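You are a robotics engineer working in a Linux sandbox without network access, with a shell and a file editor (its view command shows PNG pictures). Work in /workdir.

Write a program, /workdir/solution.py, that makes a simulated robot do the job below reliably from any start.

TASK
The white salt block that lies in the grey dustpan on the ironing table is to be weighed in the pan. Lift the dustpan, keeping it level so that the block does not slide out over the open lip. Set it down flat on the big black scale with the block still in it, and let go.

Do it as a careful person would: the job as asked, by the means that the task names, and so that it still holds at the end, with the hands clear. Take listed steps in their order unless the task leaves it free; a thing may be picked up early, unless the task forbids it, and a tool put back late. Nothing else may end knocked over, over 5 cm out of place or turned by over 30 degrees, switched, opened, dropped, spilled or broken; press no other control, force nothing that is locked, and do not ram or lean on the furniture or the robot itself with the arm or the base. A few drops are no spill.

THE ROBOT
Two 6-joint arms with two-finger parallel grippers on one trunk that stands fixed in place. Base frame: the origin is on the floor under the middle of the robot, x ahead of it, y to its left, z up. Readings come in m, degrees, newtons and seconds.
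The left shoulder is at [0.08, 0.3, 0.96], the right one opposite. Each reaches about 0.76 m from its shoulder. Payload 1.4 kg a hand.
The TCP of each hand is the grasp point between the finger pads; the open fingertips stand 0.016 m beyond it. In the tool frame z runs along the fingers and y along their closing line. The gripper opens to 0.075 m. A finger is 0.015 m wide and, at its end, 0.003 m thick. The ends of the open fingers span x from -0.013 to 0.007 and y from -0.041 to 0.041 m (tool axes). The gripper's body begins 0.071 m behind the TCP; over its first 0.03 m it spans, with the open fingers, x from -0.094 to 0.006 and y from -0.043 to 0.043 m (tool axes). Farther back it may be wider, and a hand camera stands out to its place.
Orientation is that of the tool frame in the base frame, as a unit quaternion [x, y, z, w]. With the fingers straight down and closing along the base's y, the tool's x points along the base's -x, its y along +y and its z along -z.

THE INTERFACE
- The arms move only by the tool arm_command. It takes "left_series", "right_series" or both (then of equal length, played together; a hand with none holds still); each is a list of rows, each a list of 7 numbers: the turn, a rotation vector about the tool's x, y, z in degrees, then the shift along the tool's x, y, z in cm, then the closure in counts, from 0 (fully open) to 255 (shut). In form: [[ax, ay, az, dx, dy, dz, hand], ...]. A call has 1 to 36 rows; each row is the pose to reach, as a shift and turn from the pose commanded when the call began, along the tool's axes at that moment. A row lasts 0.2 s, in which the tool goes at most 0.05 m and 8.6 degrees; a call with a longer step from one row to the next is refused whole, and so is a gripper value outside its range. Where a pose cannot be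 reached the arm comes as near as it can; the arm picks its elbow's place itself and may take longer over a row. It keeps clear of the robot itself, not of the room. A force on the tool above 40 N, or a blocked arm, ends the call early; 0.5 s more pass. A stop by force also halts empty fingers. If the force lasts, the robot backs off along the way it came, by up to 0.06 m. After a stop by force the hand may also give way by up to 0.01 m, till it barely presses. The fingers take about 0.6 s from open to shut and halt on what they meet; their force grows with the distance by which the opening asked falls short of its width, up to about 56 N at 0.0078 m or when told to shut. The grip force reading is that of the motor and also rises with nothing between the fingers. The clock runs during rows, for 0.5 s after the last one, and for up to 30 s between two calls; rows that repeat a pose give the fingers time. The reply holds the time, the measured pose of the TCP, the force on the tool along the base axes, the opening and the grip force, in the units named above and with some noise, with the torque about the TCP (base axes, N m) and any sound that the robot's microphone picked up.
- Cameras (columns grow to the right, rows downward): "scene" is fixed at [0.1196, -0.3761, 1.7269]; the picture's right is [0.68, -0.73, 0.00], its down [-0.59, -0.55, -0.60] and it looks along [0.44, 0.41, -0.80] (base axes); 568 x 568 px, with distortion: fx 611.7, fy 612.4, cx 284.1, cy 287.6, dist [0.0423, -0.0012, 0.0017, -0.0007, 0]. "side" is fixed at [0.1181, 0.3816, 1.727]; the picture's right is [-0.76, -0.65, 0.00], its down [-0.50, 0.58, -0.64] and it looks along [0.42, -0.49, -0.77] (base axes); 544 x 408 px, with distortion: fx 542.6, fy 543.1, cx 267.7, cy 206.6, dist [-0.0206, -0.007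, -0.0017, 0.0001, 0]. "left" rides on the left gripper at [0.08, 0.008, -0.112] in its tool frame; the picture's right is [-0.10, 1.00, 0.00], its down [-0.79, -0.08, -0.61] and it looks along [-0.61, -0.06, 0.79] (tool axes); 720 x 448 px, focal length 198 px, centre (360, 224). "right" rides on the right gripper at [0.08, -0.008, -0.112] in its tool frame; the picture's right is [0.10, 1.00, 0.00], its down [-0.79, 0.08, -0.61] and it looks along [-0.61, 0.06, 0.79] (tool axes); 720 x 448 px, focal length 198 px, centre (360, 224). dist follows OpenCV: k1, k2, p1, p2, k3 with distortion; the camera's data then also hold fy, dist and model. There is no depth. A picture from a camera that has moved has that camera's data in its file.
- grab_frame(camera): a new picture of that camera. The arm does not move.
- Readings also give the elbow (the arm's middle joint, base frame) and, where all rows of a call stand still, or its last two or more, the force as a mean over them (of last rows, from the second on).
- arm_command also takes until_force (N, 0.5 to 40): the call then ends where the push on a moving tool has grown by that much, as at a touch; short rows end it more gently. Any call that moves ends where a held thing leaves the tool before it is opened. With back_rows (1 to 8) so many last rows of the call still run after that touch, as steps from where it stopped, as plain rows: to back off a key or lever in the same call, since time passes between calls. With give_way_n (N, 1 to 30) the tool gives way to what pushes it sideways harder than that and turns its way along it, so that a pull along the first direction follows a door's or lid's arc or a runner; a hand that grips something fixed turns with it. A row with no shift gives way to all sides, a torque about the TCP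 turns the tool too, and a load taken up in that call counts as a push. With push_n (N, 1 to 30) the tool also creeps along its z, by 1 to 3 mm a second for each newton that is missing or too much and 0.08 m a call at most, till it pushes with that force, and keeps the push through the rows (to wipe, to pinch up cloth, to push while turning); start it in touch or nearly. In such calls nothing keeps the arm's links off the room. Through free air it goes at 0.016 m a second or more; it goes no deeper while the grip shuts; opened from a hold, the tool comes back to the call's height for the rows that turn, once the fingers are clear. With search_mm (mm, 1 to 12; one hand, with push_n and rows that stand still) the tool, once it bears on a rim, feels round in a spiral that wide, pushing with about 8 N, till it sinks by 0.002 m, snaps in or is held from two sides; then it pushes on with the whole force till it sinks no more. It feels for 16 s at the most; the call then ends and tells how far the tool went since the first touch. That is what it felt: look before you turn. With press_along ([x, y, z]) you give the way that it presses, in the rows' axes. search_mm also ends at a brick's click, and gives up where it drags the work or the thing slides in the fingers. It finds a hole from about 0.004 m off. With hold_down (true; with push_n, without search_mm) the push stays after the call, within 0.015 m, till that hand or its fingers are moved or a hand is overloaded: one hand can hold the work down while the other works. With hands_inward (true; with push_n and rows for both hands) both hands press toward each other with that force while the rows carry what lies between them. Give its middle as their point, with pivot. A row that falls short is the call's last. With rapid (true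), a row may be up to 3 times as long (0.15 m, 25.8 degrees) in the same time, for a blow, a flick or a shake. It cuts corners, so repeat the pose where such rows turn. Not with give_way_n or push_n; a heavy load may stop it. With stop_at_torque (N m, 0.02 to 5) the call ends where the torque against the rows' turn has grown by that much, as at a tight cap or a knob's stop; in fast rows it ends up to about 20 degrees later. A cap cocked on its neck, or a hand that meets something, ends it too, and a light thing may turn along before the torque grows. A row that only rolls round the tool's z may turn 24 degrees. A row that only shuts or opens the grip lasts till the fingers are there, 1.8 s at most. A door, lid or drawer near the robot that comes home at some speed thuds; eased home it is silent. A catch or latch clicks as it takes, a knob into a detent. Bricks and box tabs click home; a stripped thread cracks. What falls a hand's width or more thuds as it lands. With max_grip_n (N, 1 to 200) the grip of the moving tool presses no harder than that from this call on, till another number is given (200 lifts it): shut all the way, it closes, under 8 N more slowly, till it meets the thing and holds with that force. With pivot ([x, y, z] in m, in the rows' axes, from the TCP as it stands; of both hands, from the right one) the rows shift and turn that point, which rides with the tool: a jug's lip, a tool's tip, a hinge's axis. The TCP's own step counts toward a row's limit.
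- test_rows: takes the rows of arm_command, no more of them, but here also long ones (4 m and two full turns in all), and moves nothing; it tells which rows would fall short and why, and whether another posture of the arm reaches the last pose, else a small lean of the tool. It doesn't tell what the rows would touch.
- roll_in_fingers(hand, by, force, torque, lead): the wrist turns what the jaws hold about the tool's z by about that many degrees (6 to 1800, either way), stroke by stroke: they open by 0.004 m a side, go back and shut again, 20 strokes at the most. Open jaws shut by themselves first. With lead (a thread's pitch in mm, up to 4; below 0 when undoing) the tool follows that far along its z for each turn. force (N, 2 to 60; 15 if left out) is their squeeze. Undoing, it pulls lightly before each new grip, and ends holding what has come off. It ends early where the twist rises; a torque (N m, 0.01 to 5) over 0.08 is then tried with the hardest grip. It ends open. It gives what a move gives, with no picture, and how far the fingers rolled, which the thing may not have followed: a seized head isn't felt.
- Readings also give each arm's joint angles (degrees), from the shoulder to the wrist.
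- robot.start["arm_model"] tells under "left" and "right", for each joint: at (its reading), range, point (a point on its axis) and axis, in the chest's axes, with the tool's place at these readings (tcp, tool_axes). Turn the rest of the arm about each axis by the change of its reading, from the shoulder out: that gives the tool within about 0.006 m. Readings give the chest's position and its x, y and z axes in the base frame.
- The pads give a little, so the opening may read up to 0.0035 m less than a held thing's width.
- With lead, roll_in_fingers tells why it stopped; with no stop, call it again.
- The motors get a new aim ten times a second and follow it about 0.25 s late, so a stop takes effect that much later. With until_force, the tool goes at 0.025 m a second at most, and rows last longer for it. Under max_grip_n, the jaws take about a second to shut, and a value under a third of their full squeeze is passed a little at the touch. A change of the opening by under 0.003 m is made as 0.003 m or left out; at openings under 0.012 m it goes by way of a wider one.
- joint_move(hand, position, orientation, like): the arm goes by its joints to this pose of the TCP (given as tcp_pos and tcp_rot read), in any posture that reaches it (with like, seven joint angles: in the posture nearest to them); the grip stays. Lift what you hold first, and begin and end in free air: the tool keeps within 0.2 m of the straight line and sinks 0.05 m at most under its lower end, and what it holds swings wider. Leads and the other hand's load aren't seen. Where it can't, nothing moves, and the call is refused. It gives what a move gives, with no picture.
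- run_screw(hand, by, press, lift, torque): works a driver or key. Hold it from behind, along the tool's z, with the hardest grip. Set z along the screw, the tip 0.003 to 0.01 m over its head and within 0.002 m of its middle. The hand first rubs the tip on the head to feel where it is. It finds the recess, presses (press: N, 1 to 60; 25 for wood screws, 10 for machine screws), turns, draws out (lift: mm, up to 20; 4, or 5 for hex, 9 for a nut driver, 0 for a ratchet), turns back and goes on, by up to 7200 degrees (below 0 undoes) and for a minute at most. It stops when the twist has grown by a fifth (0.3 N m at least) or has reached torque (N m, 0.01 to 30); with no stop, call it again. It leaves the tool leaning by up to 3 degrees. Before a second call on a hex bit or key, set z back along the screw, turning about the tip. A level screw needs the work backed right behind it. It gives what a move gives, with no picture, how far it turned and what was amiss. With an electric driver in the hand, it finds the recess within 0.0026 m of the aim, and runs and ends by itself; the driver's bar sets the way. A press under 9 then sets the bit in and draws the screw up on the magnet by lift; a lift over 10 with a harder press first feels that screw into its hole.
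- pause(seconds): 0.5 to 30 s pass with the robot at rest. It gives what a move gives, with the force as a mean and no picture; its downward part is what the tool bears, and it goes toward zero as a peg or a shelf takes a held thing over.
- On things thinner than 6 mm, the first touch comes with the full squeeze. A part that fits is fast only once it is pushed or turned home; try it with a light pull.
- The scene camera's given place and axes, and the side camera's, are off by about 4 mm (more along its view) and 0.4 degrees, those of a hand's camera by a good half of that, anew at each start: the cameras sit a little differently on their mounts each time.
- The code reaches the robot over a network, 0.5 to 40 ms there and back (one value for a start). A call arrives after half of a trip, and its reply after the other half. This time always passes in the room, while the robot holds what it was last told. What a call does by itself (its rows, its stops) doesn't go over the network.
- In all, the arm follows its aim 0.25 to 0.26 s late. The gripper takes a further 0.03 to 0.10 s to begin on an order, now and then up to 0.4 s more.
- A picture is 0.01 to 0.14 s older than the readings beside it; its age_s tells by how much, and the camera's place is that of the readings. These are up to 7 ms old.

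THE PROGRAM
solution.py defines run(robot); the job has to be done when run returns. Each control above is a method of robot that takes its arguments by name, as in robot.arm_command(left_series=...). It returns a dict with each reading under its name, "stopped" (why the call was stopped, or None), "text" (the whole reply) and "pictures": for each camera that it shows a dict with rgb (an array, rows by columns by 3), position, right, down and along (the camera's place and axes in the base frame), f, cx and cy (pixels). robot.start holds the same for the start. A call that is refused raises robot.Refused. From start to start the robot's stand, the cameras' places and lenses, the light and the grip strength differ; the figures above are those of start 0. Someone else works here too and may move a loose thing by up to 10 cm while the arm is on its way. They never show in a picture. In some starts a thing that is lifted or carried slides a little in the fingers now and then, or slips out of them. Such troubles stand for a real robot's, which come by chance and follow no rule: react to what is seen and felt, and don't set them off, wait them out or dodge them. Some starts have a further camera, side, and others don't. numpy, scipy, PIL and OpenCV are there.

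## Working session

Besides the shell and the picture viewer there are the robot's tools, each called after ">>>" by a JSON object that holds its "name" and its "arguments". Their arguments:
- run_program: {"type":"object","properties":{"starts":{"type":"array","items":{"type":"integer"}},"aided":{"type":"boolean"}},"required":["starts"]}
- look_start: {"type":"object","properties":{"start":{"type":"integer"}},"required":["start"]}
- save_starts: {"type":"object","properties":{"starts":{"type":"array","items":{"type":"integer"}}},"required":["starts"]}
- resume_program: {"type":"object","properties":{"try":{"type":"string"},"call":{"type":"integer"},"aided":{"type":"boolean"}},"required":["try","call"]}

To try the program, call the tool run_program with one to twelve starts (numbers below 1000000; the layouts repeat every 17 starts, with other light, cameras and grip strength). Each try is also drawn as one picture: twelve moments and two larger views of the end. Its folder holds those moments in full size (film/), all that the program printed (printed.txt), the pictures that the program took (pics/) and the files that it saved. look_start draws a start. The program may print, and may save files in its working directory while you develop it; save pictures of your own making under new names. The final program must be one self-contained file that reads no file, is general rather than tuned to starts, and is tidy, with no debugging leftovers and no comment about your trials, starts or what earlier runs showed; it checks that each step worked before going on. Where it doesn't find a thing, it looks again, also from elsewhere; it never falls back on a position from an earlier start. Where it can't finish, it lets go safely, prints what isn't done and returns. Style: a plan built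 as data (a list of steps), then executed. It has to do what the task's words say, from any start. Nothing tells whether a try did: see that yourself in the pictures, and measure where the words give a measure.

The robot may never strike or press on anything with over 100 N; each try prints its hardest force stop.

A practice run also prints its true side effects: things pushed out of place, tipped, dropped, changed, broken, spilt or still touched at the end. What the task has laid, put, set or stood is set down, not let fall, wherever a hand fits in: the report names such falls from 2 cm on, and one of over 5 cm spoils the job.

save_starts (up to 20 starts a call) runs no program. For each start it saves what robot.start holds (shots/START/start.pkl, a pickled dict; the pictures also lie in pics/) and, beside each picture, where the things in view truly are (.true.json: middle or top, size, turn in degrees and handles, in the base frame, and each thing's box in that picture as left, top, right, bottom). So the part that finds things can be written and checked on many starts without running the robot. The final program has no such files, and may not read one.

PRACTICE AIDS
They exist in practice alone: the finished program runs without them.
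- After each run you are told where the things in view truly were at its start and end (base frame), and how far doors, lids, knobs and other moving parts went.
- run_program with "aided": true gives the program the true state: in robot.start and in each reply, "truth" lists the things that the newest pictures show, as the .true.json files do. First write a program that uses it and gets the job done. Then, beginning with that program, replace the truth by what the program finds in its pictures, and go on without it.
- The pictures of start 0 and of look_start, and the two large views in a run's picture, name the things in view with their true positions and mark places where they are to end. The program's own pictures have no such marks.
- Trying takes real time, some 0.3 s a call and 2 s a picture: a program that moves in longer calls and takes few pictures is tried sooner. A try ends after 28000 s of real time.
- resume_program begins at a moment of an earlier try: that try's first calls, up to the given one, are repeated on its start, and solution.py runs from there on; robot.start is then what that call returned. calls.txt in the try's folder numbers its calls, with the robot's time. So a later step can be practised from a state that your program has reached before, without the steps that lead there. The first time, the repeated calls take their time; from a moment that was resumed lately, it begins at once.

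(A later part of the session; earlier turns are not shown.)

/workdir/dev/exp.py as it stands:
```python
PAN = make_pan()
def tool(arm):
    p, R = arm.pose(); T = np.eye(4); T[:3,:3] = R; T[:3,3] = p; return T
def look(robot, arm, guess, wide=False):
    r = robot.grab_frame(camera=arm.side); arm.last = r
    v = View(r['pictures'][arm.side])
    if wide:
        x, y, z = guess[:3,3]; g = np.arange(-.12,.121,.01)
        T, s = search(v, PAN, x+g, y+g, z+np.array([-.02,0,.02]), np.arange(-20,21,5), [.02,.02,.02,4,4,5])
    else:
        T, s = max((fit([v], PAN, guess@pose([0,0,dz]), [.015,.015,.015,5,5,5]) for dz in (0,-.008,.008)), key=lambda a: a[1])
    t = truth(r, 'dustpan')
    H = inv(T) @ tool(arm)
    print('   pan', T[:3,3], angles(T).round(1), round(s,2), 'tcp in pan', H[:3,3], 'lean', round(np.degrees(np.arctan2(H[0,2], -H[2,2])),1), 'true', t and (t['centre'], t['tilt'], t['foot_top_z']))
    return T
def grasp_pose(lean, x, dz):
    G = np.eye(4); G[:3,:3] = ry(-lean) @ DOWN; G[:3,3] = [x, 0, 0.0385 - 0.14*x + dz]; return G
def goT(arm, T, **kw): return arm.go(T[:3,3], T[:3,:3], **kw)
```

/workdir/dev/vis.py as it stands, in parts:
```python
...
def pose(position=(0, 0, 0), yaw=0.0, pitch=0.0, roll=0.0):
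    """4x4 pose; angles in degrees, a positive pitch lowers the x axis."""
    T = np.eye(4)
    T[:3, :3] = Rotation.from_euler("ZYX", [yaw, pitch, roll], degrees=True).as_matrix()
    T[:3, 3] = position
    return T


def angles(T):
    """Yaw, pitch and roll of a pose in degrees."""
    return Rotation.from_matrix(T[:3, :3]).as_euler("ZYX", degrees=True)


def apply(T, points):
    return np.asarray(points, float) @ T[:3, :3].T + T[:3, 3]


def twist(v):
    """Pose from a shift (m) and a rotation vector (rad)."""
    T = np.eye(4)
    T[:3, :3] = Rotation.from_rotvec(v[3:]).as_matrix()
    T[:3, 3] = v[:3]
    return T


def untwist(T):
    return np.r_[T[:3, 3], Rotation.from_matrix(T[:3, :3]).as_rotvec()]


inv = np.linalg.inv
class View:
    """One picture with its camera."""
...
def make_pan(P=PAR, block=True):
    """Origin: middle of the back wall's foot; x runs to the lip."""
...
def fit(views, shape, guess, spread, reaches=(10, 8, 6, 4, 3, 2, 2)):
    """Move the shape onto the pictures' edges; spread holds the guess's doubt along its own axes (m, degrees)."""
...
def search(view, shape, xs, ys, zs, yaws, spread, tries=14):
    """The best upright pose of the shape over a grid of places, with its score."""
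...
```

```bash
cd /workdir; cat $(ls -d runs/* | tail -1)/printed.txt
```

```text
l 1.8 [0.2692 0.4191 0.9764] e [-0.8 -0.9 -3.6] [0.1 0.8 0.1] F [-1.3, -1.3, -4.5] T [0.1, -0.01, 0.05] w 0.075 0.1 
r 3.1 [ 0.299  -0.3007  0.9956] e [-1.  -0.7 -4.4] [-0.   0.8 -0.1] F [-2.1, 1.6, -3.4] T [-0.01, -0.09, -0.01] w 0.075 0.1 
r 5.0 [ 0.424  -0.1707  1.0976] e [-4.  -0.7  6.1] [ 0.2 -0.4  0.2] F [2.3, -1.4, 2.8] T [0.01, 0.1, 0.07] w 0.075 0.1 
Traceback (most recent call last):
  File "solution.py", line 339, in run
    goT(R, T @ grasp_pose(30, -0.05, 0.16)); T = look(robot, R, T, True)
                                                 ~~~~^^^^^^^^^^^^^^^^^^^
  File "solution.py", line 329, in look
    H = inv(T) @ tool(arm)
                 ~~~~^^^^^
  File "solution.py", line 319, in tool
    p, R = arm.pose(); T = np.eye(4); T[:3,:3] = R; T[:3,3] = p; return T
           ~~~~~~~~^^
  File "solution.py", line 13, in pose
    return np.array(r[s.side+'_tcp_pos']), Rot.from_quat(r[s.side+'_tcp_rot']).as_matrix()
                    ~^^^^^^^^^^^^^^^^^^^
KeyError: 'right_tcp_pos'
```

```bash
cd /workdir; sed -i 's/r = robot.grab_frame(camera=arm.side); arm.last = r/r = robot.grab_frame(camera=arm.side)/' dev/exp.py solution.py
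```

```text
(no output)
```

>>> {"name": "run_program", "arguments": {"starts": [0], "aided": true}}

```text
start 0: the program ran to its end; ended at 102 s after 84 calls; force stops 0; side effects: none; picture: runs/005_start0/film.png
truly, at the start (base frame, m): dustpan middle [0.522, -0.17, 0.918], turned 0.0 degrees; bathroom scale pan top [0.552, 0.17, 0.91], turned 90.0 degrees; clothes peg jaw middle [0.545, 0.455, 0.889], turned to -0.0 degrees (shut 0.0, open 17.0); salt block middle [0.56, -0.17, 0.912], turned 90.0 degrees; bathroom scale middle [0.57, 0.17, 0.898], turned 90.0 degrees; clothes peg middle [0.564, 0.449, 0.889], turned -92.0 degrees; clothes peg jaw middle [0.572, 0.452, 0.889], turned to -0.0 degrees (shut 0.0, open 17.0); clothes peg middle [0.593, 0.442, 0.889], turned -91.0 degrees; clothes peg jaw middle [0.601, 0.445, 0.889], turned to -0.0 degrees (shut 0.0, open 17.0); clothes peg jaw middle [0.545, 0.539, 0.889], turned to -0.0 degrees (shut 0.0, open 17.0); clothes peg middle [0.62, 0.439, 0.889], turned -87.0 degrees; clothes peg middle [0.564, 0.533, 0.889], turned -93.0 degrees; peg box middle [0.608, 0.48, 0.9], turned -90.0 degrees; clothes peg jaw middle [0.628, 0.443, 0.889], turned to -0.0 degrees (shut 0.0, open 17.0); clothes peg jaw middle [0.573, 0.536, 0.889], turned to -0.0 degrees (shut 0.0, open 17.0); clothes peg middle [0.592, 0.53, 0.889], turned -92.0 degrees
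truly, at the end (base frame, m): dustpan middle [0.505, -0.174, 0.918], turned 2.0 degrees; bathroom scale pan top [0.552, 0.17, 0.91], turned 90.0 degrees; salt block middle [0.541, -0.173, 0.912], turned 92.0 degrees; clothes peg jaw middle [0.545, 0.455, 0.889], turned to -0.0 degrees (shut 0.0, open 17.0); clothes peg middle [0.564, 0.449, 0.889], turned -92.0 degrees; clothes peg jaw middle [0.545, 0.539, 0.889], turned to -0.0 degrees (shut 0.0, open 17.0); clothes peg jaw middle [0.572, 0.452, 0.889], turned to -0.0 degrees (shut 0.0, open 17.0); clothes peg middle [0.564, 0.533, 0.889], turned -93.0 degrees; clothes peg middle [0.593, 0.442, 0.889], turned -91.0 degrees; clothes peg jaw middle [0.573, 0.536, 0.889], turned to -0.0 degrees (shut 0.0, open 17.0); clothes peg jaw middle [0.601, 0.445, 0.889], turned to -0.0 degrees (shut 0.0, open 17.0); clothes peg middle [0.592, 0.53, 0.889], turned -92.0 degrees; peg box middle [0.608, 0.48, 0.9], turned -90.0 degrees; powder scale tare button middle [0.502, 0.675, 0.899], slid to -0.0 (shut 0.0, open 0.002); clothes peg middle [0.62, 0.439, 0.889], turned -87.0 degrees; clothes peg jaw middle [0.601, 0.533, 0.889], turned to -0.0 degrees (shut 0.0, open 17.0)
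truly, parts that move: clothes peg jaw turns from 0 (shut) to 17 (open) degrees: -0 at the start, -0 to -0 on the way, -0 at the end; clothes peg jaw turns from 0 (shut) to 17 (open) degrees: -0 at the start, -0 to -0 on the way, -0 at the end; clothes peg jaw turns from 0 (shut) to 17 (open) degrees: -0 at the start, -0 to -0 on the way, -0 at the end; clothes peg jaw turns from 0 (shut) to 17 (open) degrees: -0 at the start, -0 to -0 on the way, -0 at the end; clothes peg jaw turns from 0 (shut) to 17 (open) degrees: -0 at the start, -0 to -0 on the way, -0 at the end; clothes peg jaw turns from 0 (shut) to 17 (open) degrees: -0 at the start, -0 to -0 on the way, -0 at the end; powder scale tare button slides from 0 (shut) to 2 (open) mm: -0 at the start, -0 to -0 on the way, -0 at the end; clothes peg jaw turns from 0 (shut) to 17 (open) degrees: -0 at the start, -0 to -0 on the way, -0 at the end
1.5, -3.7] T [-0.05, -0.07, 0.01] w 0.0578 0.0 
   pan [ 0.4682 -0.1751  0.8788] [1.2 2.1 1.8] 0.64 tcp in pan [-0.0256 -0.0004  0.1036] lean 30.8 true ([0.513, -0.172, 0.918], 0, [0.886, 0.95])
r 81.3 [ 0.4414 -0.1773  0.9262] e [ 1.6 -0.3  4.4] [ 0.  -0.1 -0.3] F [0.7, -0.1, 2.1] T [-0.05, 0.07, 0.01] w 0.0578 0.0 
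   pan [ 0.4694 -0.1747  0.8805] [1.2 1.9 2.3] 0.44 tcp in pan [-0.0296 -0.0002  0.0448] lean 30.0 true ([0.513, -0.172, 0.918], 0, [0.886, 0.95])
r 82.5 [ 0.445  -0.1749  0.9045] e [-0.2  1.2  1.2] [-0.1 -0.1 -0. ] F [0.6, 0.0, 4.3] T [-0.07, 0.08, -0.02] w 0.0578 0.1 
   pan [ 0.4699 -0.1749  0.8797] [1.4 2.1 2.1] 0.41 tcp in pan [-0.0258  0.0015  0.0239] lean 30.3 true ([0.513, -0.172, 0.918], 0, [0.886, 0.95])
r 83.3 [ 0.4448 -0.1759  0.901 ] e [-0.9  0.4 -1.5] [ 0.3  0.2 -0.3] F [-1.6, 1.1, 1.3] T [-0.09, 0.07, -0.06] w 0.0578 0.0 
r 85.0 [ 0.4447 -0.1768  0.9003] e [-0.1 -0.9 -0.7] [-0.1  0.2  0.3] F [0.8, 0.6, 2.9] T [0.0, 0.0, 0.0] w 0.0203 56.0 
   pan [ 0.4702 -0.1767  0.8804] [1.7 2.1 2. ] 0.54 tcp in pan [-0.0263  0.0013  0.0189] lean 29.6 true ([0.513, -0.173, 0.918], 0, [0.886, 0.95])
r 86.8 [ 0.4364 -0.179   0.9074] e [ -8.3  -2.2 -22.9] [-0.6  3.8  0.3] F [6.4, 1.3, -4.6] T [0.02, 0.02, 0.08] w 0.0203 56.1 
   pan [ 0.4616 -0.1786  0.8873] [2.  3.2 2.1] 0.58 tcp in pan [-0.0263  0.0011  0.0186] lean 29.8 true ([0.505, -0.175, 0.922], 1, [0.886, 0.958])
r 88.2 [ 0.4324 -0.1802  0.925 ] e [-4.  -1.2 -2.4] [-0.1  1.3 -0.2] F [3.0, -0.2, -5.0] T [0.03, 0.11, 0.06] w 0.0203 56.0 
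   pan [ 0.4557 -0.1797  0.9035] [2.  5.  1.9] 0.52 tcp in pan [-0.0251  0.0009  0.0194] lean 33.3 true ([0.501, -0.177, 0.936], 6, [0.886, 0.985])
   pan [ 0.4549 -0.1793  0.9042] [1.8 6.5 1.8] 0.64 tcp in pan [-0.0248  0.0005  0.0185] lean 34.8 true ([0.501, -0.177, 0.936], 6, [0.886, 0.986])
r 99.4 [ 0.433  -0.1801  0.9012] e [ 0.6  0.  25.9] [-0.5 -2.9  0.1] F [-8.2, -2.1, 2.6] T [-0.1, -0.27, -0.12] w 0.0203 56.4 
   pan [ 0.4559 -0.1793  0.8816] [1.6 8.  1.9] 0.51 tcp in pan [-0.0254  0.0003  0.0162] lean 33.2 true ([0.502, -0.175, 0.918], 0, [0.886, 0.95])
r 101.2 [ 0.4378 -0.1804  0.9007] e [ 4.8 -0.3 -0.5] [-0.2 -0.4 -0.2] F [-5.5, -0.8, 3.1] T [-0.12, -0.13, -0.06] w 0.0574 0.3 
r 102.3 [ 0.445  -0.1785  0.9708] e [ 7.2  1.9 -9.9] [ 0.8 -0.8 -0.1] F [-2.9, 0.8, -3.7] T [0.02, -0.1, -0.08] w 0.0574 0.2 
   pan [ 0.4597 -0.1777  0.8797] [1.3 2.  1.8] 0.59 tcp in pan [-0.0178  0.0024  0.0905] lean 28.4 true ([0.505, -0.174, 0.918], 0, [0.886, 0.95])
```

```bash
cd /workdir; cat $(ls -d runs/* | tail -1)/printed.txt
```

```text
l 1.8 [0.2692 0.4191 0.9764] e [-0.8 -0.9 -3.6] [0.1 0.8 0.1] F [-1.3, -1.3, -4.5] T [0.1, -0.01, 0.05] w 0.075 0.1 
r 3.1 [ 0.2992 -0.3007  0.9951] e [-0.8 -0.7 -4.9] [-0.   0.8 -0.1] F [-1.9, 1.6, -3.2] T [-0.01, -0.09, 0.0] w 0.075 0.1 
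r 5.0 [ 0.4242 -0.1706  1.0976] e [-3.8 -0.6  6.1] [ 0.2 -0.7  0.2] F [-5.7, -4.7, -5.4] T [0.04, 0.0, 0.06] w 0.075 0.1 
   pan [ 0.4726 -0.1669  0.8755] [-1.   2.2  1.3] 0.72 tcp in pan [-0.0566  0.0005  0.2201] lean 32.9 true ([0.522, -0.17, 0.918], 0, [0.886, 0.95])
TRY 45 -0.025 -0.008
r 7.5 [ 0.456  -0.1659  0.9791] e [ 4.5  3.  -1.3] [ 0.1  0.7 -0. ] F [4.6, 1.7, 1.3] T [0.03, 0.14, 0.0] w 0.057 0.1 
   pan [ 0.4779 -0.1697  0.8788] [-0.2  2.   1.8] 0.64 tcp in pan [-0.0253  0.0068  0.0993] lean 44.2 true ([0.522, -0.17, 0.918], 0, [0.886, 0.95])
r 8.9 [ 0.4483 -0.1721  0.9359] e [-1.5 -0.8  2.1] [-0.5 -0.3 -0.4] F [1.6, 2.9, 1.2] T [-0.01, 0.05, -0.06] w 0.057 0.2 
   pan [ 0.4792 -0.173   0.8798] [0.3 2.5 2.4] 0.54 tcp in pan [-0.0333  0.0033  0.0546] lean 45.9 true ([0.522, -0.17, 0.918], 0, [0.886, 0.95])
r 10.1 [ 0.4566 -0.1745  0.9193] e [ 0.9 -0.   4.4] [ 0.4 -1.  -0.3] F [-0.5, 1.7, 2.5] T [-0.01, 0.11, -0.08] w 0.057 0.0 
   pan [ 0.4798 -0.1747  0.8793] [1.5 3.  2.6] 0.63 tcp in pan [-0.0252  0.0025  0.0387] lean 46.5 true ([0.522, -0.17, 0.918], 0, [0.886, 0.95])
r 10.9 [ 0.4561 -0.1765  0.9131] e [-0.5  0.3 -1.4] [ 0.  -0.1  0.2] F [-1.6, 1.1, 1.4] T [-0.01, 0.04, -0.08] w 0.057 0.1 
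r 12.6 [ 0.4561 -0.1753  0.913 ] e [ 0.   1.2 -0.1] [0.7 0.1 0.5] F [-2.7, 0.3, -0.7] T [-0.07, -0.13, -0.18] w 0.0219 56.4 
   pan [ 0.4797 -0.1763  0.8797] [1.1 3.1 2.3] 0.64 tcp in pan [-0.0254  0.0027  0.0319] lean 45.1 true ([0.522, -0.172, 0.918], 0, [0.886, 0.95])
r 14.4 [ 0.4467 -0.1785  0.917 ] e [ -9.4  -3.2 -26. ] [-1.2  4.7  0.1] F [5.0, 2.0, -5.4] T [0.15, -0.05, 0.06] w 0.0217 55.9 
   pan [ 0.4712 -0.1803  0.8836] [2.8 4.5 2.6] 0.66 tcp in pan [-0.0269  0.0044  0.0312] lean 44.8 true ([0.513, -0.176, 0.92], 1, [0.886, 0.953])
r 15.8 [ 0.4404 -0.1808  0.9319] e [-6.3 -2.3 -5.1] [-0.3  1.9  0.1] F [0.7, -1.7, -5.8] T [0.27, 0.04, 0.07] w 0.0217 56.1 
   pan [ 0.463  -0.182   0.8969] [3.4 4.6 2.4] 0.71 tcp in pan [-0.0252  0.004   0.033 ] lean 46.0 true ([0.506, -0.178, 0.931], 4, [0.886, 0.975])
   pan [ 0.4628 -0.182   0.8971] [3.4 4.5 2.5] 0.7 tcp in pan [-0.0251  0.0041  0.0329] lean 46.0 true ([0.506, -0.178, 0.931], 4, [0.886, 0.976])
r 27.0 [ 0.452  -0.1791  0.9132] e [11.7  1.6 31.1] [-0.1 -5.  -0.5] F [-5.0, 0.1, 3.8] T [-0.15, 0.06, -0.14] w 0.0217 56.3 
   pan [ 0.4753 -0.1797  0.8798] [3.1 4.4 2.7] 0.67 tcp in pan [-0.0258  0.0033  0.0314] lean 44.9 true ([0.518, -0.174, 0.918], 0, [0.886, 0.95])
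r 28.6 [ 0.4573 -0.1775  0.9125] e [ 5.3  1.6 -0.7] [ 0.5 -0.8  0.2] F [-2.8, -0.2, 1.4] T [-0.02, 0.1, 0.01] w 0.0578 0.0 
r 29.7 [ 0.4608 -0.1777  0.9821] e [  3.5  -0.2 -10.4] [-0.2  0.5 -0.2] F [-2.7, -0.1, -3.3] T [0.08, -0.1, -0.04] w 0.0578 0.0 
   pan [ 0.4733 -0.1765  0.8814] [1.7 2.8 2. ] 0.65 tcp in pan [-0.0175  0.0026  0.1   ] lean 43.6 true ([0.518, -0.174, 0.918], 0, [0.886, 0.95])
TRY 45 -0.025 -0.018
r 31.2 [ 0.4547 -0.1797  0.9826] e [1.6 0.6 6.2] [ 0.6 -0.1  0.3] F [4.9, 2.0, 2.2] T [0.03, 0.09, -0.03] w 0.0578 0.0 
   pan [ 0.4735 -0.1759  0.8816] [1.8 2.8 1.9] 0.62 tcp in pan [-0.0237  0.0002  0.1   ] lean 45.0 true ([0.518, -0.174, 0.918], 0, [0.886, 0.95])
r 32.6 [ 0.4458 -0.18    0.9333] e [ 0.1 -1.7  6.3] [ 0.2 -1.1  0.1] F [-2.2, -1.2, 1.2] T [-0.01, 0.09, 0.06] w 0.0578 0.0 
   pan [ 0.4751 -0.1761  0.879 ] [2.3 1.9 2. ] 0.54 tcp in pan [-0.0313 -0.0008  0.0533] lean 45.3 true ([0.518, -0.174, 0.918], 0, [0.886, 0.95])
r 33.8 [ 0.451  -0.1777  0.9026] e [-0.   0.2 -1.2] [-0.1 -0.  -0.2] F [1.3, -0.3, 2.3] T [0.0, 0.05, 0.0] w 0.0578 0.0 
   pan [ 0.4752 -0.1773  0.8797] [1.2 1.1 1.6] 0.58 tcp in pan [-0.0247  0.0007  0.0224] lean 44.2 true ([0.518, -0.174, 0.918], 0, [0.886, 0.95])
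r 34.6 [ 0.4509 -0.1785  0.9017] e [ 0.2 -0.  -2.5] [0.1 0.4 0.5] F [2.3, 0.2, 1.7] T [0.02, 0.04, 0.06] w 0.0578 0.1 
r 36.3 [ 0.4509 -0.1783  0.9011] e [ 0.   0.2 -0.6] [-0.  -0.1 -0.3] F [0.8, -0.4, 1.0] T [0.12, 0.03, 0.08] w 0.0211 55.6 
   pan [ 0.4767 -0.1779  0.8794] [2.  1.1 1.9] 0.65 tcp in pan [-0.0262  0.0012  0.0212] lean 44.7 true ([0.518, -0.175, 0.918], 0, [0.886, 0.95])
r 38.1 [ 0.4365 -0.1806  0.9072] e [-14.4  -2.3 -23.9] [-0.9  5.   0. ] F [3.2, 0.1, -5.7] T [0.06, -0.02, 0.02] w 0.0211 55.9 
   pan [ 0.4619 -0.1804  0.8852] [1.6 1.6 1.8] 0.7 tcp in pan [-0.026   0.0012  0.0213] lean 43.2 true ([0.504, -0.178, 0.921], 1, [0.886, 0.956])
r 39.7 [ 0.4247 -0.1827  0.9161] e [-11.8  -2.1 -11.1] [-0.5  3.4  0.3] F [5.1, 1.5, -5.0] T [0.18, 0.32, 0.0] w 0.0211 55.9 
   pan [ 0.4493 -0.1826  0.893 ] [1.9 3.8 1.7] 0.69 tcp in pan [-0.026   0.0013  0.0214] lean 45.0 true ([0.491, -0.18, 0.927], 3, [0.886, 0.969])
   pan [ 0.4489 -0.1825  0.8929] [1.8 3.8 1.7] 0.69 tcp in pan [-0.026   0.0013  0.0215] lean 45.1 true ([0.491, -0.18, 0.927], 3, [0.886, 0.969])
r 51.1 [ 0.4465 -0.1783  0.9013] e [22.1  4.4 35.2] [ 0.4 -7.  -0.2] F [-7.0, -1.9, 0.6] T [-0.08, -0.03, -0.05] w 0.0211 56.0 
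   pan [ 0.4721 -0.1782  0.8791] [1.4 2.  2. ] 0.66 tcp in pan [-0.0263  0.0012  0.0213] lean 44.2 true ([0.513, -0.174, 0.918], 0, [0.886, 0.95])
r 52.7 [ 0.4516 -0.1763  0.9047] e [5.1 2.  3.4] [ 0.6 -1.4 -0.2] F [-3.3, -0.7, 1.9] T [-0.05, 0.11, 0.01] w 0.057 0.1 
r 53.8 [ 0.4537 -0.176   0.976 ] e [ 2.1  0.3 -8.7] [-0.2  0.9  0.2] F [-3.1, -0.1, -3.5] T [0.04, -0.1, -0.07] w 0.057 0.1 
   pan [ 0.4684 -0.1762  0.8812] [1.4 2.9 1.9] 0.63 tcp in pan [-0.0194  0.0037  0.0939] lean 45.6 true ([0.513, -0.174, 0.918], 0, [0.886, 0.95])
TRY 55 -0.02 -0.012
r 55.4 [ 0.4554 -0.1805  0.9847] e [ 1.9 -0.7  3.4] [ 0.5 -0.1 -0.5] F [3.4, 0.3, 2.0] T [0.04, 0.07, 0.06] w 0.057 0.1 
   pan [ 0.4692 -0.1738  0.8813] [2.1 2.5 1.9] 0.64 tcp in pan [-0.0186 -0.0028  0.1029] lean 54.8 true ([0.513, -0.174, 0.918], 0, [0.886, 0.95])
r 56.8 [ 0.4461 -0.1766  0.9375] e [-0.4 -0.4  5.9] [ 0.5 -1.  -0.1] F [0.9, -0.4, 3.5] T [0.08, 0.13, -0.02] w 0.057 0.1 
   pan [ 0.4712 -0.1743  0.8789] [1.9 0.8 1.8] 0.68 tcp in pan [-0.0261  0.0003  0.0582] lean 54.3 true ([0.513, -0.174, 0.918], 0, [0.886, 0.95])
r 58.0 [ 0.4538 -0.1758  0.9101] e [2.1 0.  1.6] [-0.  -0.1 -0. ] F [0.9, 0.0, 3.1] T [0.05, 0.03, -0.01] w 0.057 0.0 
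   pan [ 0.4723 -0.1759  0.8794] [1.7 1.8 1.7] 0.64 tcp in pan [-0.0195  0.0016  0.03  ] lean 56.1 true ([0.513, -0.174, 0.918], 0, [0.886, 0.95])
r 58.8 [ 0.4542 -0.1769  0.9093] e [ 0.9  0.5 -0. ] [ 0.1 -0.8  0.1] F [-2.7, -0.3, 1.3] T [0.05, -0.05, 0.0] w 0.057 0.0 
r 60.3 [ 0.4537 -0.1777  0.9091] e [-0.5 -0.8 -0.2] [-0.2  0.3 -0.1] F [-2.2, 0.0, 1.6] T [-0.02, 0.34, -0.11] w 0.0217 56.7 
   pan [ 0.4712 -0.1783  0.8795] [1.1 0.8 1.6] 0.63 tcp in pan [-0.0179  0.0018  0.0294] lean 54.6 true ([0.513, -0.174, 0.918], 0, [0.886, 0.95])
r 62.0 [ 0.4423 -0.18    0.9123] e [-11.4  -2.3 -26.8] [-0.7  5.   0.1] F [2.1, 0.2, -6.3] T [0.24, -0.16, -0.09] w 0.0217 56.1 
   pan [ 0.4585 -0.1807  0.8807] [1.3 1.8 2. ] 0.52 tcp in pan [-0.0172  0.0022  0.031 ] lean 53.5 true ([0.502, -0.178, 0.919], 0, [0.886, 0.952])
r 63.6 [ 0.4342 -0.1809  0.9216] e [ -8.1  -0.9 -10.7] [-0.6  2.8  0.5] F [4.4, 1.2, -5.8] T [0.29, 0.14, -0.01] w 0.0217 56.1 
   pan [ 0.4528 -0.1811  0.8906] [2.3 2.5 1.1] 0.66 tcp in pan [-0.0199  0.0015  0.0302] lean 54.4 true ([0.494, -0.178, 0.926], 2, [0.886, 0.966])
   pan [ 0.4524 -0.181   0.8906] [2.3 2.6 1.1] 0.68 tcp in pan [-0.0198  0.0014  0.0302] lean 54.4 true ([0.494, -0.178, 0.926], 2, [0.886, 0.966])
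r 74.9 [ 0.4534 -0.1762  0.9093] e [19.4  4.7 37.7] [ 1.  -7.4 -0.5] F [-6.3, -0.9, 3.9] T [0.1, -0.03, 0.0] w 0.0217 56.0 
   pan [ 0.473  -0.1761  0.8787] [1.8 0.5 1.8] 0.66 tcp in pan [-0.0199  0.0014  0.0304] lean 53.8 true ([0.512, -0.172, 0.918], 0, [0.886, 0.95])
r 76.5 [ 0.4547 -0.1749  0.9087] e [ 1.3  1.3 -0.6] [0.3 0.  0.2] F [-5.7, -0.5, 2.8] T [0.06, -0.01, -0.09] w 0.0578 0.0 
r 77.6 [ 0.4549 -0.1756  0.976 ] e [  0.2  -0.7 -12.7] [-0.7  1.4  0.1] F [-1.9, -1.1, -3.4] T [0.09, -0.1, 0.01] w 0.0578 0.0 
   pan [ 0.4663 -0.1752  0.8823] [1.2 2.6 1.5] 0.64 tcp in pan [-0.0157  0.0022  0.0931] lean 54.4 true ([0.513, -0.172, 0.918], 0, [0.886, 0.95])
TRY 30 -0.025 -0.02
r 79.7 [ 0.4464 -0.1792  0.9831] e [ 0.8 -1.2  7.8] [-0.1 -1.3  0.3] F [-7.2, -1.5, -3.7] T [-0.05, -0.07, 0.01] w 0.0578 0.0 
   pan [ 0.4682 -0.1751  0.8788] [1.2 2.1 1.8] 0.64 tcp in pan [-0.0256 -0.0004  0.1036] lean 30.8 true ([0.513, -0.172, 0.918], 0, [0.886, 0.95])
r 81.3 [ 0.4414 -0.1773  0.9262] e [ 1.6 -0.3  4.4] [ 0.  -0.1 -0.3] F [0.7, -0.1, 2.1] T [-0.05, 0.07, 0.01] w 0.0578 0.0 
   pan [ 0.4694 -0.1747  0.8805] [1.2 1.9 2.3] 0.44 tcp in pan [-0.0296 -0.0002  0.0448] lean 30.0 true ([0.513, -0.172, 0.918], 0, [0.886, 0.95])
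r 82.5 [ 0.445  -0.1749  0.9045] e [-0.2  1.2  1.2] [-0.1 -0.1 -0. ] F [0.6, 0.0, 4.3] T [-0.07, 0.08, -0.02] w 0.0578 0.1 
   pan [ 0.4699 -0.1749  0.8797] [1.4 2.1 2.1] 0.41 tcp in pan [-0.0258  0.0015  0.0239] lean 30.3 true ([0.513, -0.172, 0.918], 0, [0.886, 0.95])
r 83.3 [ 0.4448 -0.1759  0.901 ] e [-0.9  0.4 -1.5] [ 0.3  0.2 -0.3] F [-1.6, 1.1, 1.3] T [-0.09, 0.07, -0.06] w 0.0578 0.0 
r 85.0 [ 0.4447 -0.1768  0.9003] e [-0.1 -0.9 -0.7] [-0.1  0.2  0.3] F [0.8, 0.6, 2.9] T [0.0, 0.0, 0.0] w 0.0203 56.0 
   pan [ 0.4702 -0.1767  0.8804] [1.7 2.1 2. ] 0.54 tcp in pan [-0.0263  0.0013  0.0189] lean 29.6 true ([0.513, -0.173, 0.918], 0, [0.886, 0.95])
r 86.8 [ 0.4364 -0.179   0.9074] e [ -8.3  -2.2 -22.9] [-0.6  3.8  0.3] F [6.4, 1.3, -4.6] T [0.02, 0.02, 0.08] w 0.0203 56.1 
   pan [ 0.4616 -0.1786  0.8873] [2.  3.2 2.1] 0.58 tcp in pan [-0.0263  0.0011  0.0186] lean 29.8 true ([0.505, -0.175, 0.922], 1, [0.886, 0.958])
r 88.2 [ 0.4324 -0.1802  0.925 ] e [-4.  -1.2 -2.4] [-0.1  1.3 -0.2] F [3.0, -0.2, -5.0] T [0.03, 0.11, 0.06] w 0.0203 56.0 
   pan [ 0.4557 -0.1797  0.9035] [2.  5.  1.9] 0.52 tcp in pan [-0.0251  0.0009  0.0194] lean 33.3 true ([0.501, -0.177, 0.936], 6, [0.886, 0.985])
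   pan [ 0.4549 -0.1793  0.9042] [1.8 6.5 1.8] 0.64 tcp in pan [-0.0248  0.0005  0.0185] lean 34.8 true ([0.501, -0.177, 0.936], 6, [0.886, 0.986])
r 99.4 [ 0.433  -0.1801  0.9012] e [ 0.6  0.  25.9] [-0.5 -2.9  0.1] F [-8.2, -2.1, 2.6] T [-0.1, -0.27, -0.12] w 0.0203 56.4 
   pan [ 0.4559 -0.1793  0.8816] [1.6 8.  1.9] 0.51 tcp in pan [-0.0254  0.0003  0.0162] lean 33.2 true ([0.502, -0.175, 0.918], 0, [0.886, 0.95])
r 101.2 [ 0.4378 -0.1804  0.9007] e [ 4.8 -0.3 -0.5] [-0.2 -0.4 -0.2] F [-5.5, -0.8, 3.1] T [-0.12, -0.13, -0.06] w 0.0574 0.3 
r 102.3 [ 0.445  -0.1785  0.9708] e [ 7.2  1.9 -9.9] [ 0.8 -0.8 -0.1] F [-2.9, 0.8, -3.7] T [0.02, -0.1, -0.08] w 0.0574 0.2 
   pan [ 0.4597 -0.1777  0.8797] [1.3 2.  1.8] 0.59 tcp in pan [-0.0178  0.0024  0.0905] lean 28.4 true ([0.505, -0.174, 0.918], 0, [0.886, 0.95])
```

```bash
cd /workdir; cat > dev/arm.py <<'E'


class Arm:
    """One arm: its kinematics, the pose last commanded and the newest readings."""

    JOINTS = [0, 1, 3, 4, 5, 6]
    STIFFNESS = np.array([80.0, 80.0, 80.0, 40.0, 10.0, 10.0])   # N m per radian

    def __init__(self, robot, side):
        self.robot, self.side, self.reply = robot, side, robot.start
        model, chest = robot.start["arm_model"][side], np.array(robot.start["chest position"])
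        self.zero, self.limits, self.pivots, self.axes = (
            np.array(model[key])[self.JOINTS] for key in ("at", "range", "point", "axis"))
        self.pivots = self.pivots + chest
        self.axes /= np.linalg.norm(self.axes, axis=1, keepdims=True)
        self.home = self.tool
        self.command, self.closure = self.tool, 0
        self.trim = np.zeros(6)
        self.load = np.zeros(4)

    @property
    def tool(self):
        T = pose(self.reply[self.side + "_tcp_pos"])
        T[:3, :3] = Rotation.from_quat(self.reply[self.side + "_tcp_rot"]).as_matrix()
        return T

    @property
    def joints(self):
        return np.array(self.reply[self.side + "_joint angles"])[self.JOINTS]

    @property
    def width(self):
        return self.reply[self.side + "_width"]

    def chain(self, joints):
        """Tool pose, joint pivots and joint axes at these angles."""
        T, pivots, axes = np.eye(4), [], []
        turns = Rotation.from_rotvec(self.axes * np.radians(joints - self.zero)[:, None]).as_matrix()
        for pivot, axis, turn in zip(self.pivots, self.axes, turns):
            pivots.append(apply(T, pivot))
            axes.append(T[:3, :3] @ axis)
            link = pose(pivot - turn @ pivot)
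            link[:3, :3] = turn
            T = T @ link
        return T @ self.home, np.array(pivots), np.array(axes)

    def solve(self, target, joints=None):
        """Joint angles for a tool pose, and by how much (m) they miss it."""
        joints = self.joints if joints is None else joints
        scale = np.array([1, 1, 1, 0.2, 0.2, 0.2])
        for _ in range(40):
            T, pivots, axes = self.chain(joints)
            error = gap(T, target) * scale
            if np.linalg.norm(error) < 1e-4:
                break
            J = np.hstack([np.cross(axes, T[:3, 3] - pivots), axes]).T * scale[:, None]
            step = np.degrees(np.linalg.solve(J.T @ J + 1e-4 * np.eye(6), J.T @ error))
            joints = np.clip(joints + step / max(1, np.abs(step).max() / 20), *self.limits.T)
        return joints, np.linalg.norm(error)

    def braced(self, target, load):
        """The command under which the joints sag to the target; load is (weight, its moment in tool axes)."""
        if load[0] <= 0:
            return target
        joints, _ = self.solve(target)
        T, pivots, axes = self.chain(joints)
        torque = np.sum(axes * np.cross(apply(T, load[1:] / load[0]) - pivots, [0, 0, load[0]]), 1)
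        return shifted(target, gap(T, self.chain(joints + np.degrees(torque / self.STIFFNESS))[0]))

    def play(self, poses, **options):
        """Run through commanded poses, one a row; returns why it stopped, or None."""
        for first in range(0, len(poses), 36):
            rows = []
            for T in poses[first:first + 36]:
                v = untwist(inv(self.command) @ T)
                rows.append([*map(float, np.degrees(v[3:])), *map(float, 100 * v[:3]), self.closure])
            self.reply = self.robot.arm_command(**{self.side + "_series": rows}, **options)
            self.command = T
            if self.reply["stopped"]:
                self.command, self.trim = self.tool, np.zeros(6)
                return self.reply["stopped"]
        return None

    def move(self, target, step=0.03, turn=6.0, load=None, trim=None):
        """Go straight to a tool pose, easing in and out."""
        self.load = self.load if load is None else load
        self.trim = self.trim if trim is None else trim
        way = gap(self.command, shifted(self.braced(target, self.load), self.trim))
        count = int(np.ceil(max(1, 1.6 * np.linalg.norm(way[:3]) / step, 1.6 * np.degrees(np.linalg.norm(way[3:])) / turn)))
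        shares = (1 - np.cos(np.pi * np.arange(1, count + 1) / count)) / 2
        self.aim = target
        return self.play([shifted(self.command, share * way) for share in shares])

    def grip(self, closure):
        self.closure = closure
        return self.play([self.command] * 4)


def gap(start, end):
    """Shift and turn, along the base axes, from one pose to another."""
    return np.r_[end[:3, 3] - start[:3, 3], Rotation.from_matrix(end[:3, :3] @ start[:3, :3].T).as_rotvec()]


def shifted(T, way):
    moved = twist(np.r_[T[:3, 3] + way[:3], way[3:]])
    moved[:3, :3] = moved[:3, :3] @ T[:3, :3]
    return moved
E
cat > dev/exp.py <<'E'
import pickle
np.set_printoptions(precision=4, suppress=True, linewidth=170)
PAN = make_pan(); LOG = []
FLIP = np.diag([-1.0, 1, -1, 1])
def truth(r, name):
    for t in r.get('truth') or []:
        if t['name'] == name: return t
def show(a, tag=''):
    e = gap(a.aim, a.tool); r = a.reply
    dq = a.solve(a.command)[0] - a.joints
    print(tag, r['time_s'], a.tool[:3,3], 'e', (e[:3]*1000).round(1), np.degrees(e[3:]).round(1), 'dq', dq.round(1), 'F', r[a.side+'_wrist_force'], a.width, r[a.side+'_grip_force'], r['stopped'] or '', 'short' if 'short' in r['text'] else '')
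def look(robot, arm, guess, wide=False, fixed=False, tag=''):
    r = robot.grab_frame(camera=arm.side); pics = dict(r['pictures'])
    v = View(r['pictures'][arm.side])
    if wide:
        x, y, z = guess[:3,3]; g = np.arange(-.12,.121,.01)
        T, s = search(v, PAN, x+g, y+g, z+np.array([-.02,0,.02]), np.arange(-20,21,5), [.02,.02,.02,4,4,5])
    else:
        T, s = max((fit([v], PAN, guess@pose([0,0,dz]), [.015,.015,.015,5,5,5]) for dz in (0,-.008,.008)), key=lambda a: a[1])
    tr = {t['name']: t for t in r['truth']}
    if fixed:
        for c in ('scene', 'side'):
            if c in robot.start['pictures']:
                q = robot.grab_frame(camera=c); pics.update(q['pictures']); tr.update({t['name']: t for t in q['truth']})
    t = tr.get('dustpan')
    LOG.append(dict(tag=tag, pics=pics, truth=tr, reply={k: v for k, v in arm.reply.items() if k != 'pictures'}, command=arm.command, pan=T))
    H = inv(T) @ arm.tool
    print('     pan', T[:3,3], angles(T).round(1), round(s,2), 'in', H[:3,3], 'lean', round(np.degrees(np.arctan2(H[0,2], -H[2,2])),1), 'true', t and (t['centre'], t['tilt'], t['foot_top_z']))
    return T
def grasp_pose(lean, x, dz):
    return pose([x, 0, 0.0385 - 0.14*x + dz], pitch=-lean) @ FLIP
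def run(robot):
    L, R = Arm(robot, 'left'), Arm(robot, 'right')
    T = pose(np.array(truth(robot.start, 'dustpan')['centre']) - [.044,0,.032])
    S = np.array(truth(robot.start, 'bathroom scale')['centre'])
    L.move(pose([0.28, 0.32, 0.98])@FLIP); L.move(pose([0.18, 0.46, 0.98], yaw=50)@FLIP); show(L)
    R.move(pose([0.29, -0.3, 1.0])@FLIP)
    G = grasp_pose(50, -0.022, -0.013)
    R.move(T @ grasp_pose(30, -0.05, 0.16)); show(R); T = look(robot, R, T, True, True, 'hover')
    R.move(T @ pose([0,0,.07]) @ G); R.grip(60); show(R); T = look(robot, R, T, True, tag='above')
    R.move(T @ G, step=.015); show(R); T = look(robot, R, T, tag='at')
    R.move(T @ G, trim=gap(R.tool, R.aim)); show(R)
    R.grip(255); show(R); T = look(robot, R, T, fixed=True, tag='grip')
    H = inv(R.tool) @ T
    load = 5.5*np.r_[1, apply(H, [0.075, 0, 0.025])]
    t0 = R.tool
    aim = pose([0,0,.045]) @ t0 @ H @ pose(pitch=-3) @ inv(H)
    R.move(aim, step=.01, turn=2, load=load, trim=np.zeros(6)); show(R, 'lift'); T = look(robot, R, R.tool @ H, tag='lift')
    for k in range(2):
        R.move(aim, step=.01, turn=2, trim=R.trim + gap(R.tool, aim)); show(R, 'trim')
    T = look(robot, R, R.tool @ H, fixed=True, tag='up')
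    way = np.r_[S[:2] - [0.123, 0] - T[:2,3], 0]
    for k in range(1, 5):
        a = pose(way*k/4) @ aim
        R.move(a, step=.02); show(R, 'carry'); T = look(robot, R, R.tool @ H, fixed=True, tag='carry')
        R.trim = R.trim + 0.7*gap(R.tool, a)
    a = pose([0,0,-.021]) @ a
    R.move(a, step=.006); show(R, 'down'); T = look(robot, R, R.tool @ H, tag='down')
    a = a @ H @ pose(pitch=3) @ inv(H)
    R.move(a, step=.008, turn=2, load=np.zeros(4), trim=np.zeros(6)); show(R, 'unload'); T = look(robot, R, R.tool @ H, fixed=True, tag='unload')
    R.grip(60); show(R, 'open')
    R.move(pose([-.01,0,.08]) @ R.tool); show(R); T = look(robot, R, T, fixed=True, tag='off')
    pickle.dump((LOG, {k: v for k, v in robot.start.items()}), open('log.pkl', 'wb'))
E
cat dev/vis.py dev/arm.py dev/exp.py > solution.py
```

```text
(no output)
```

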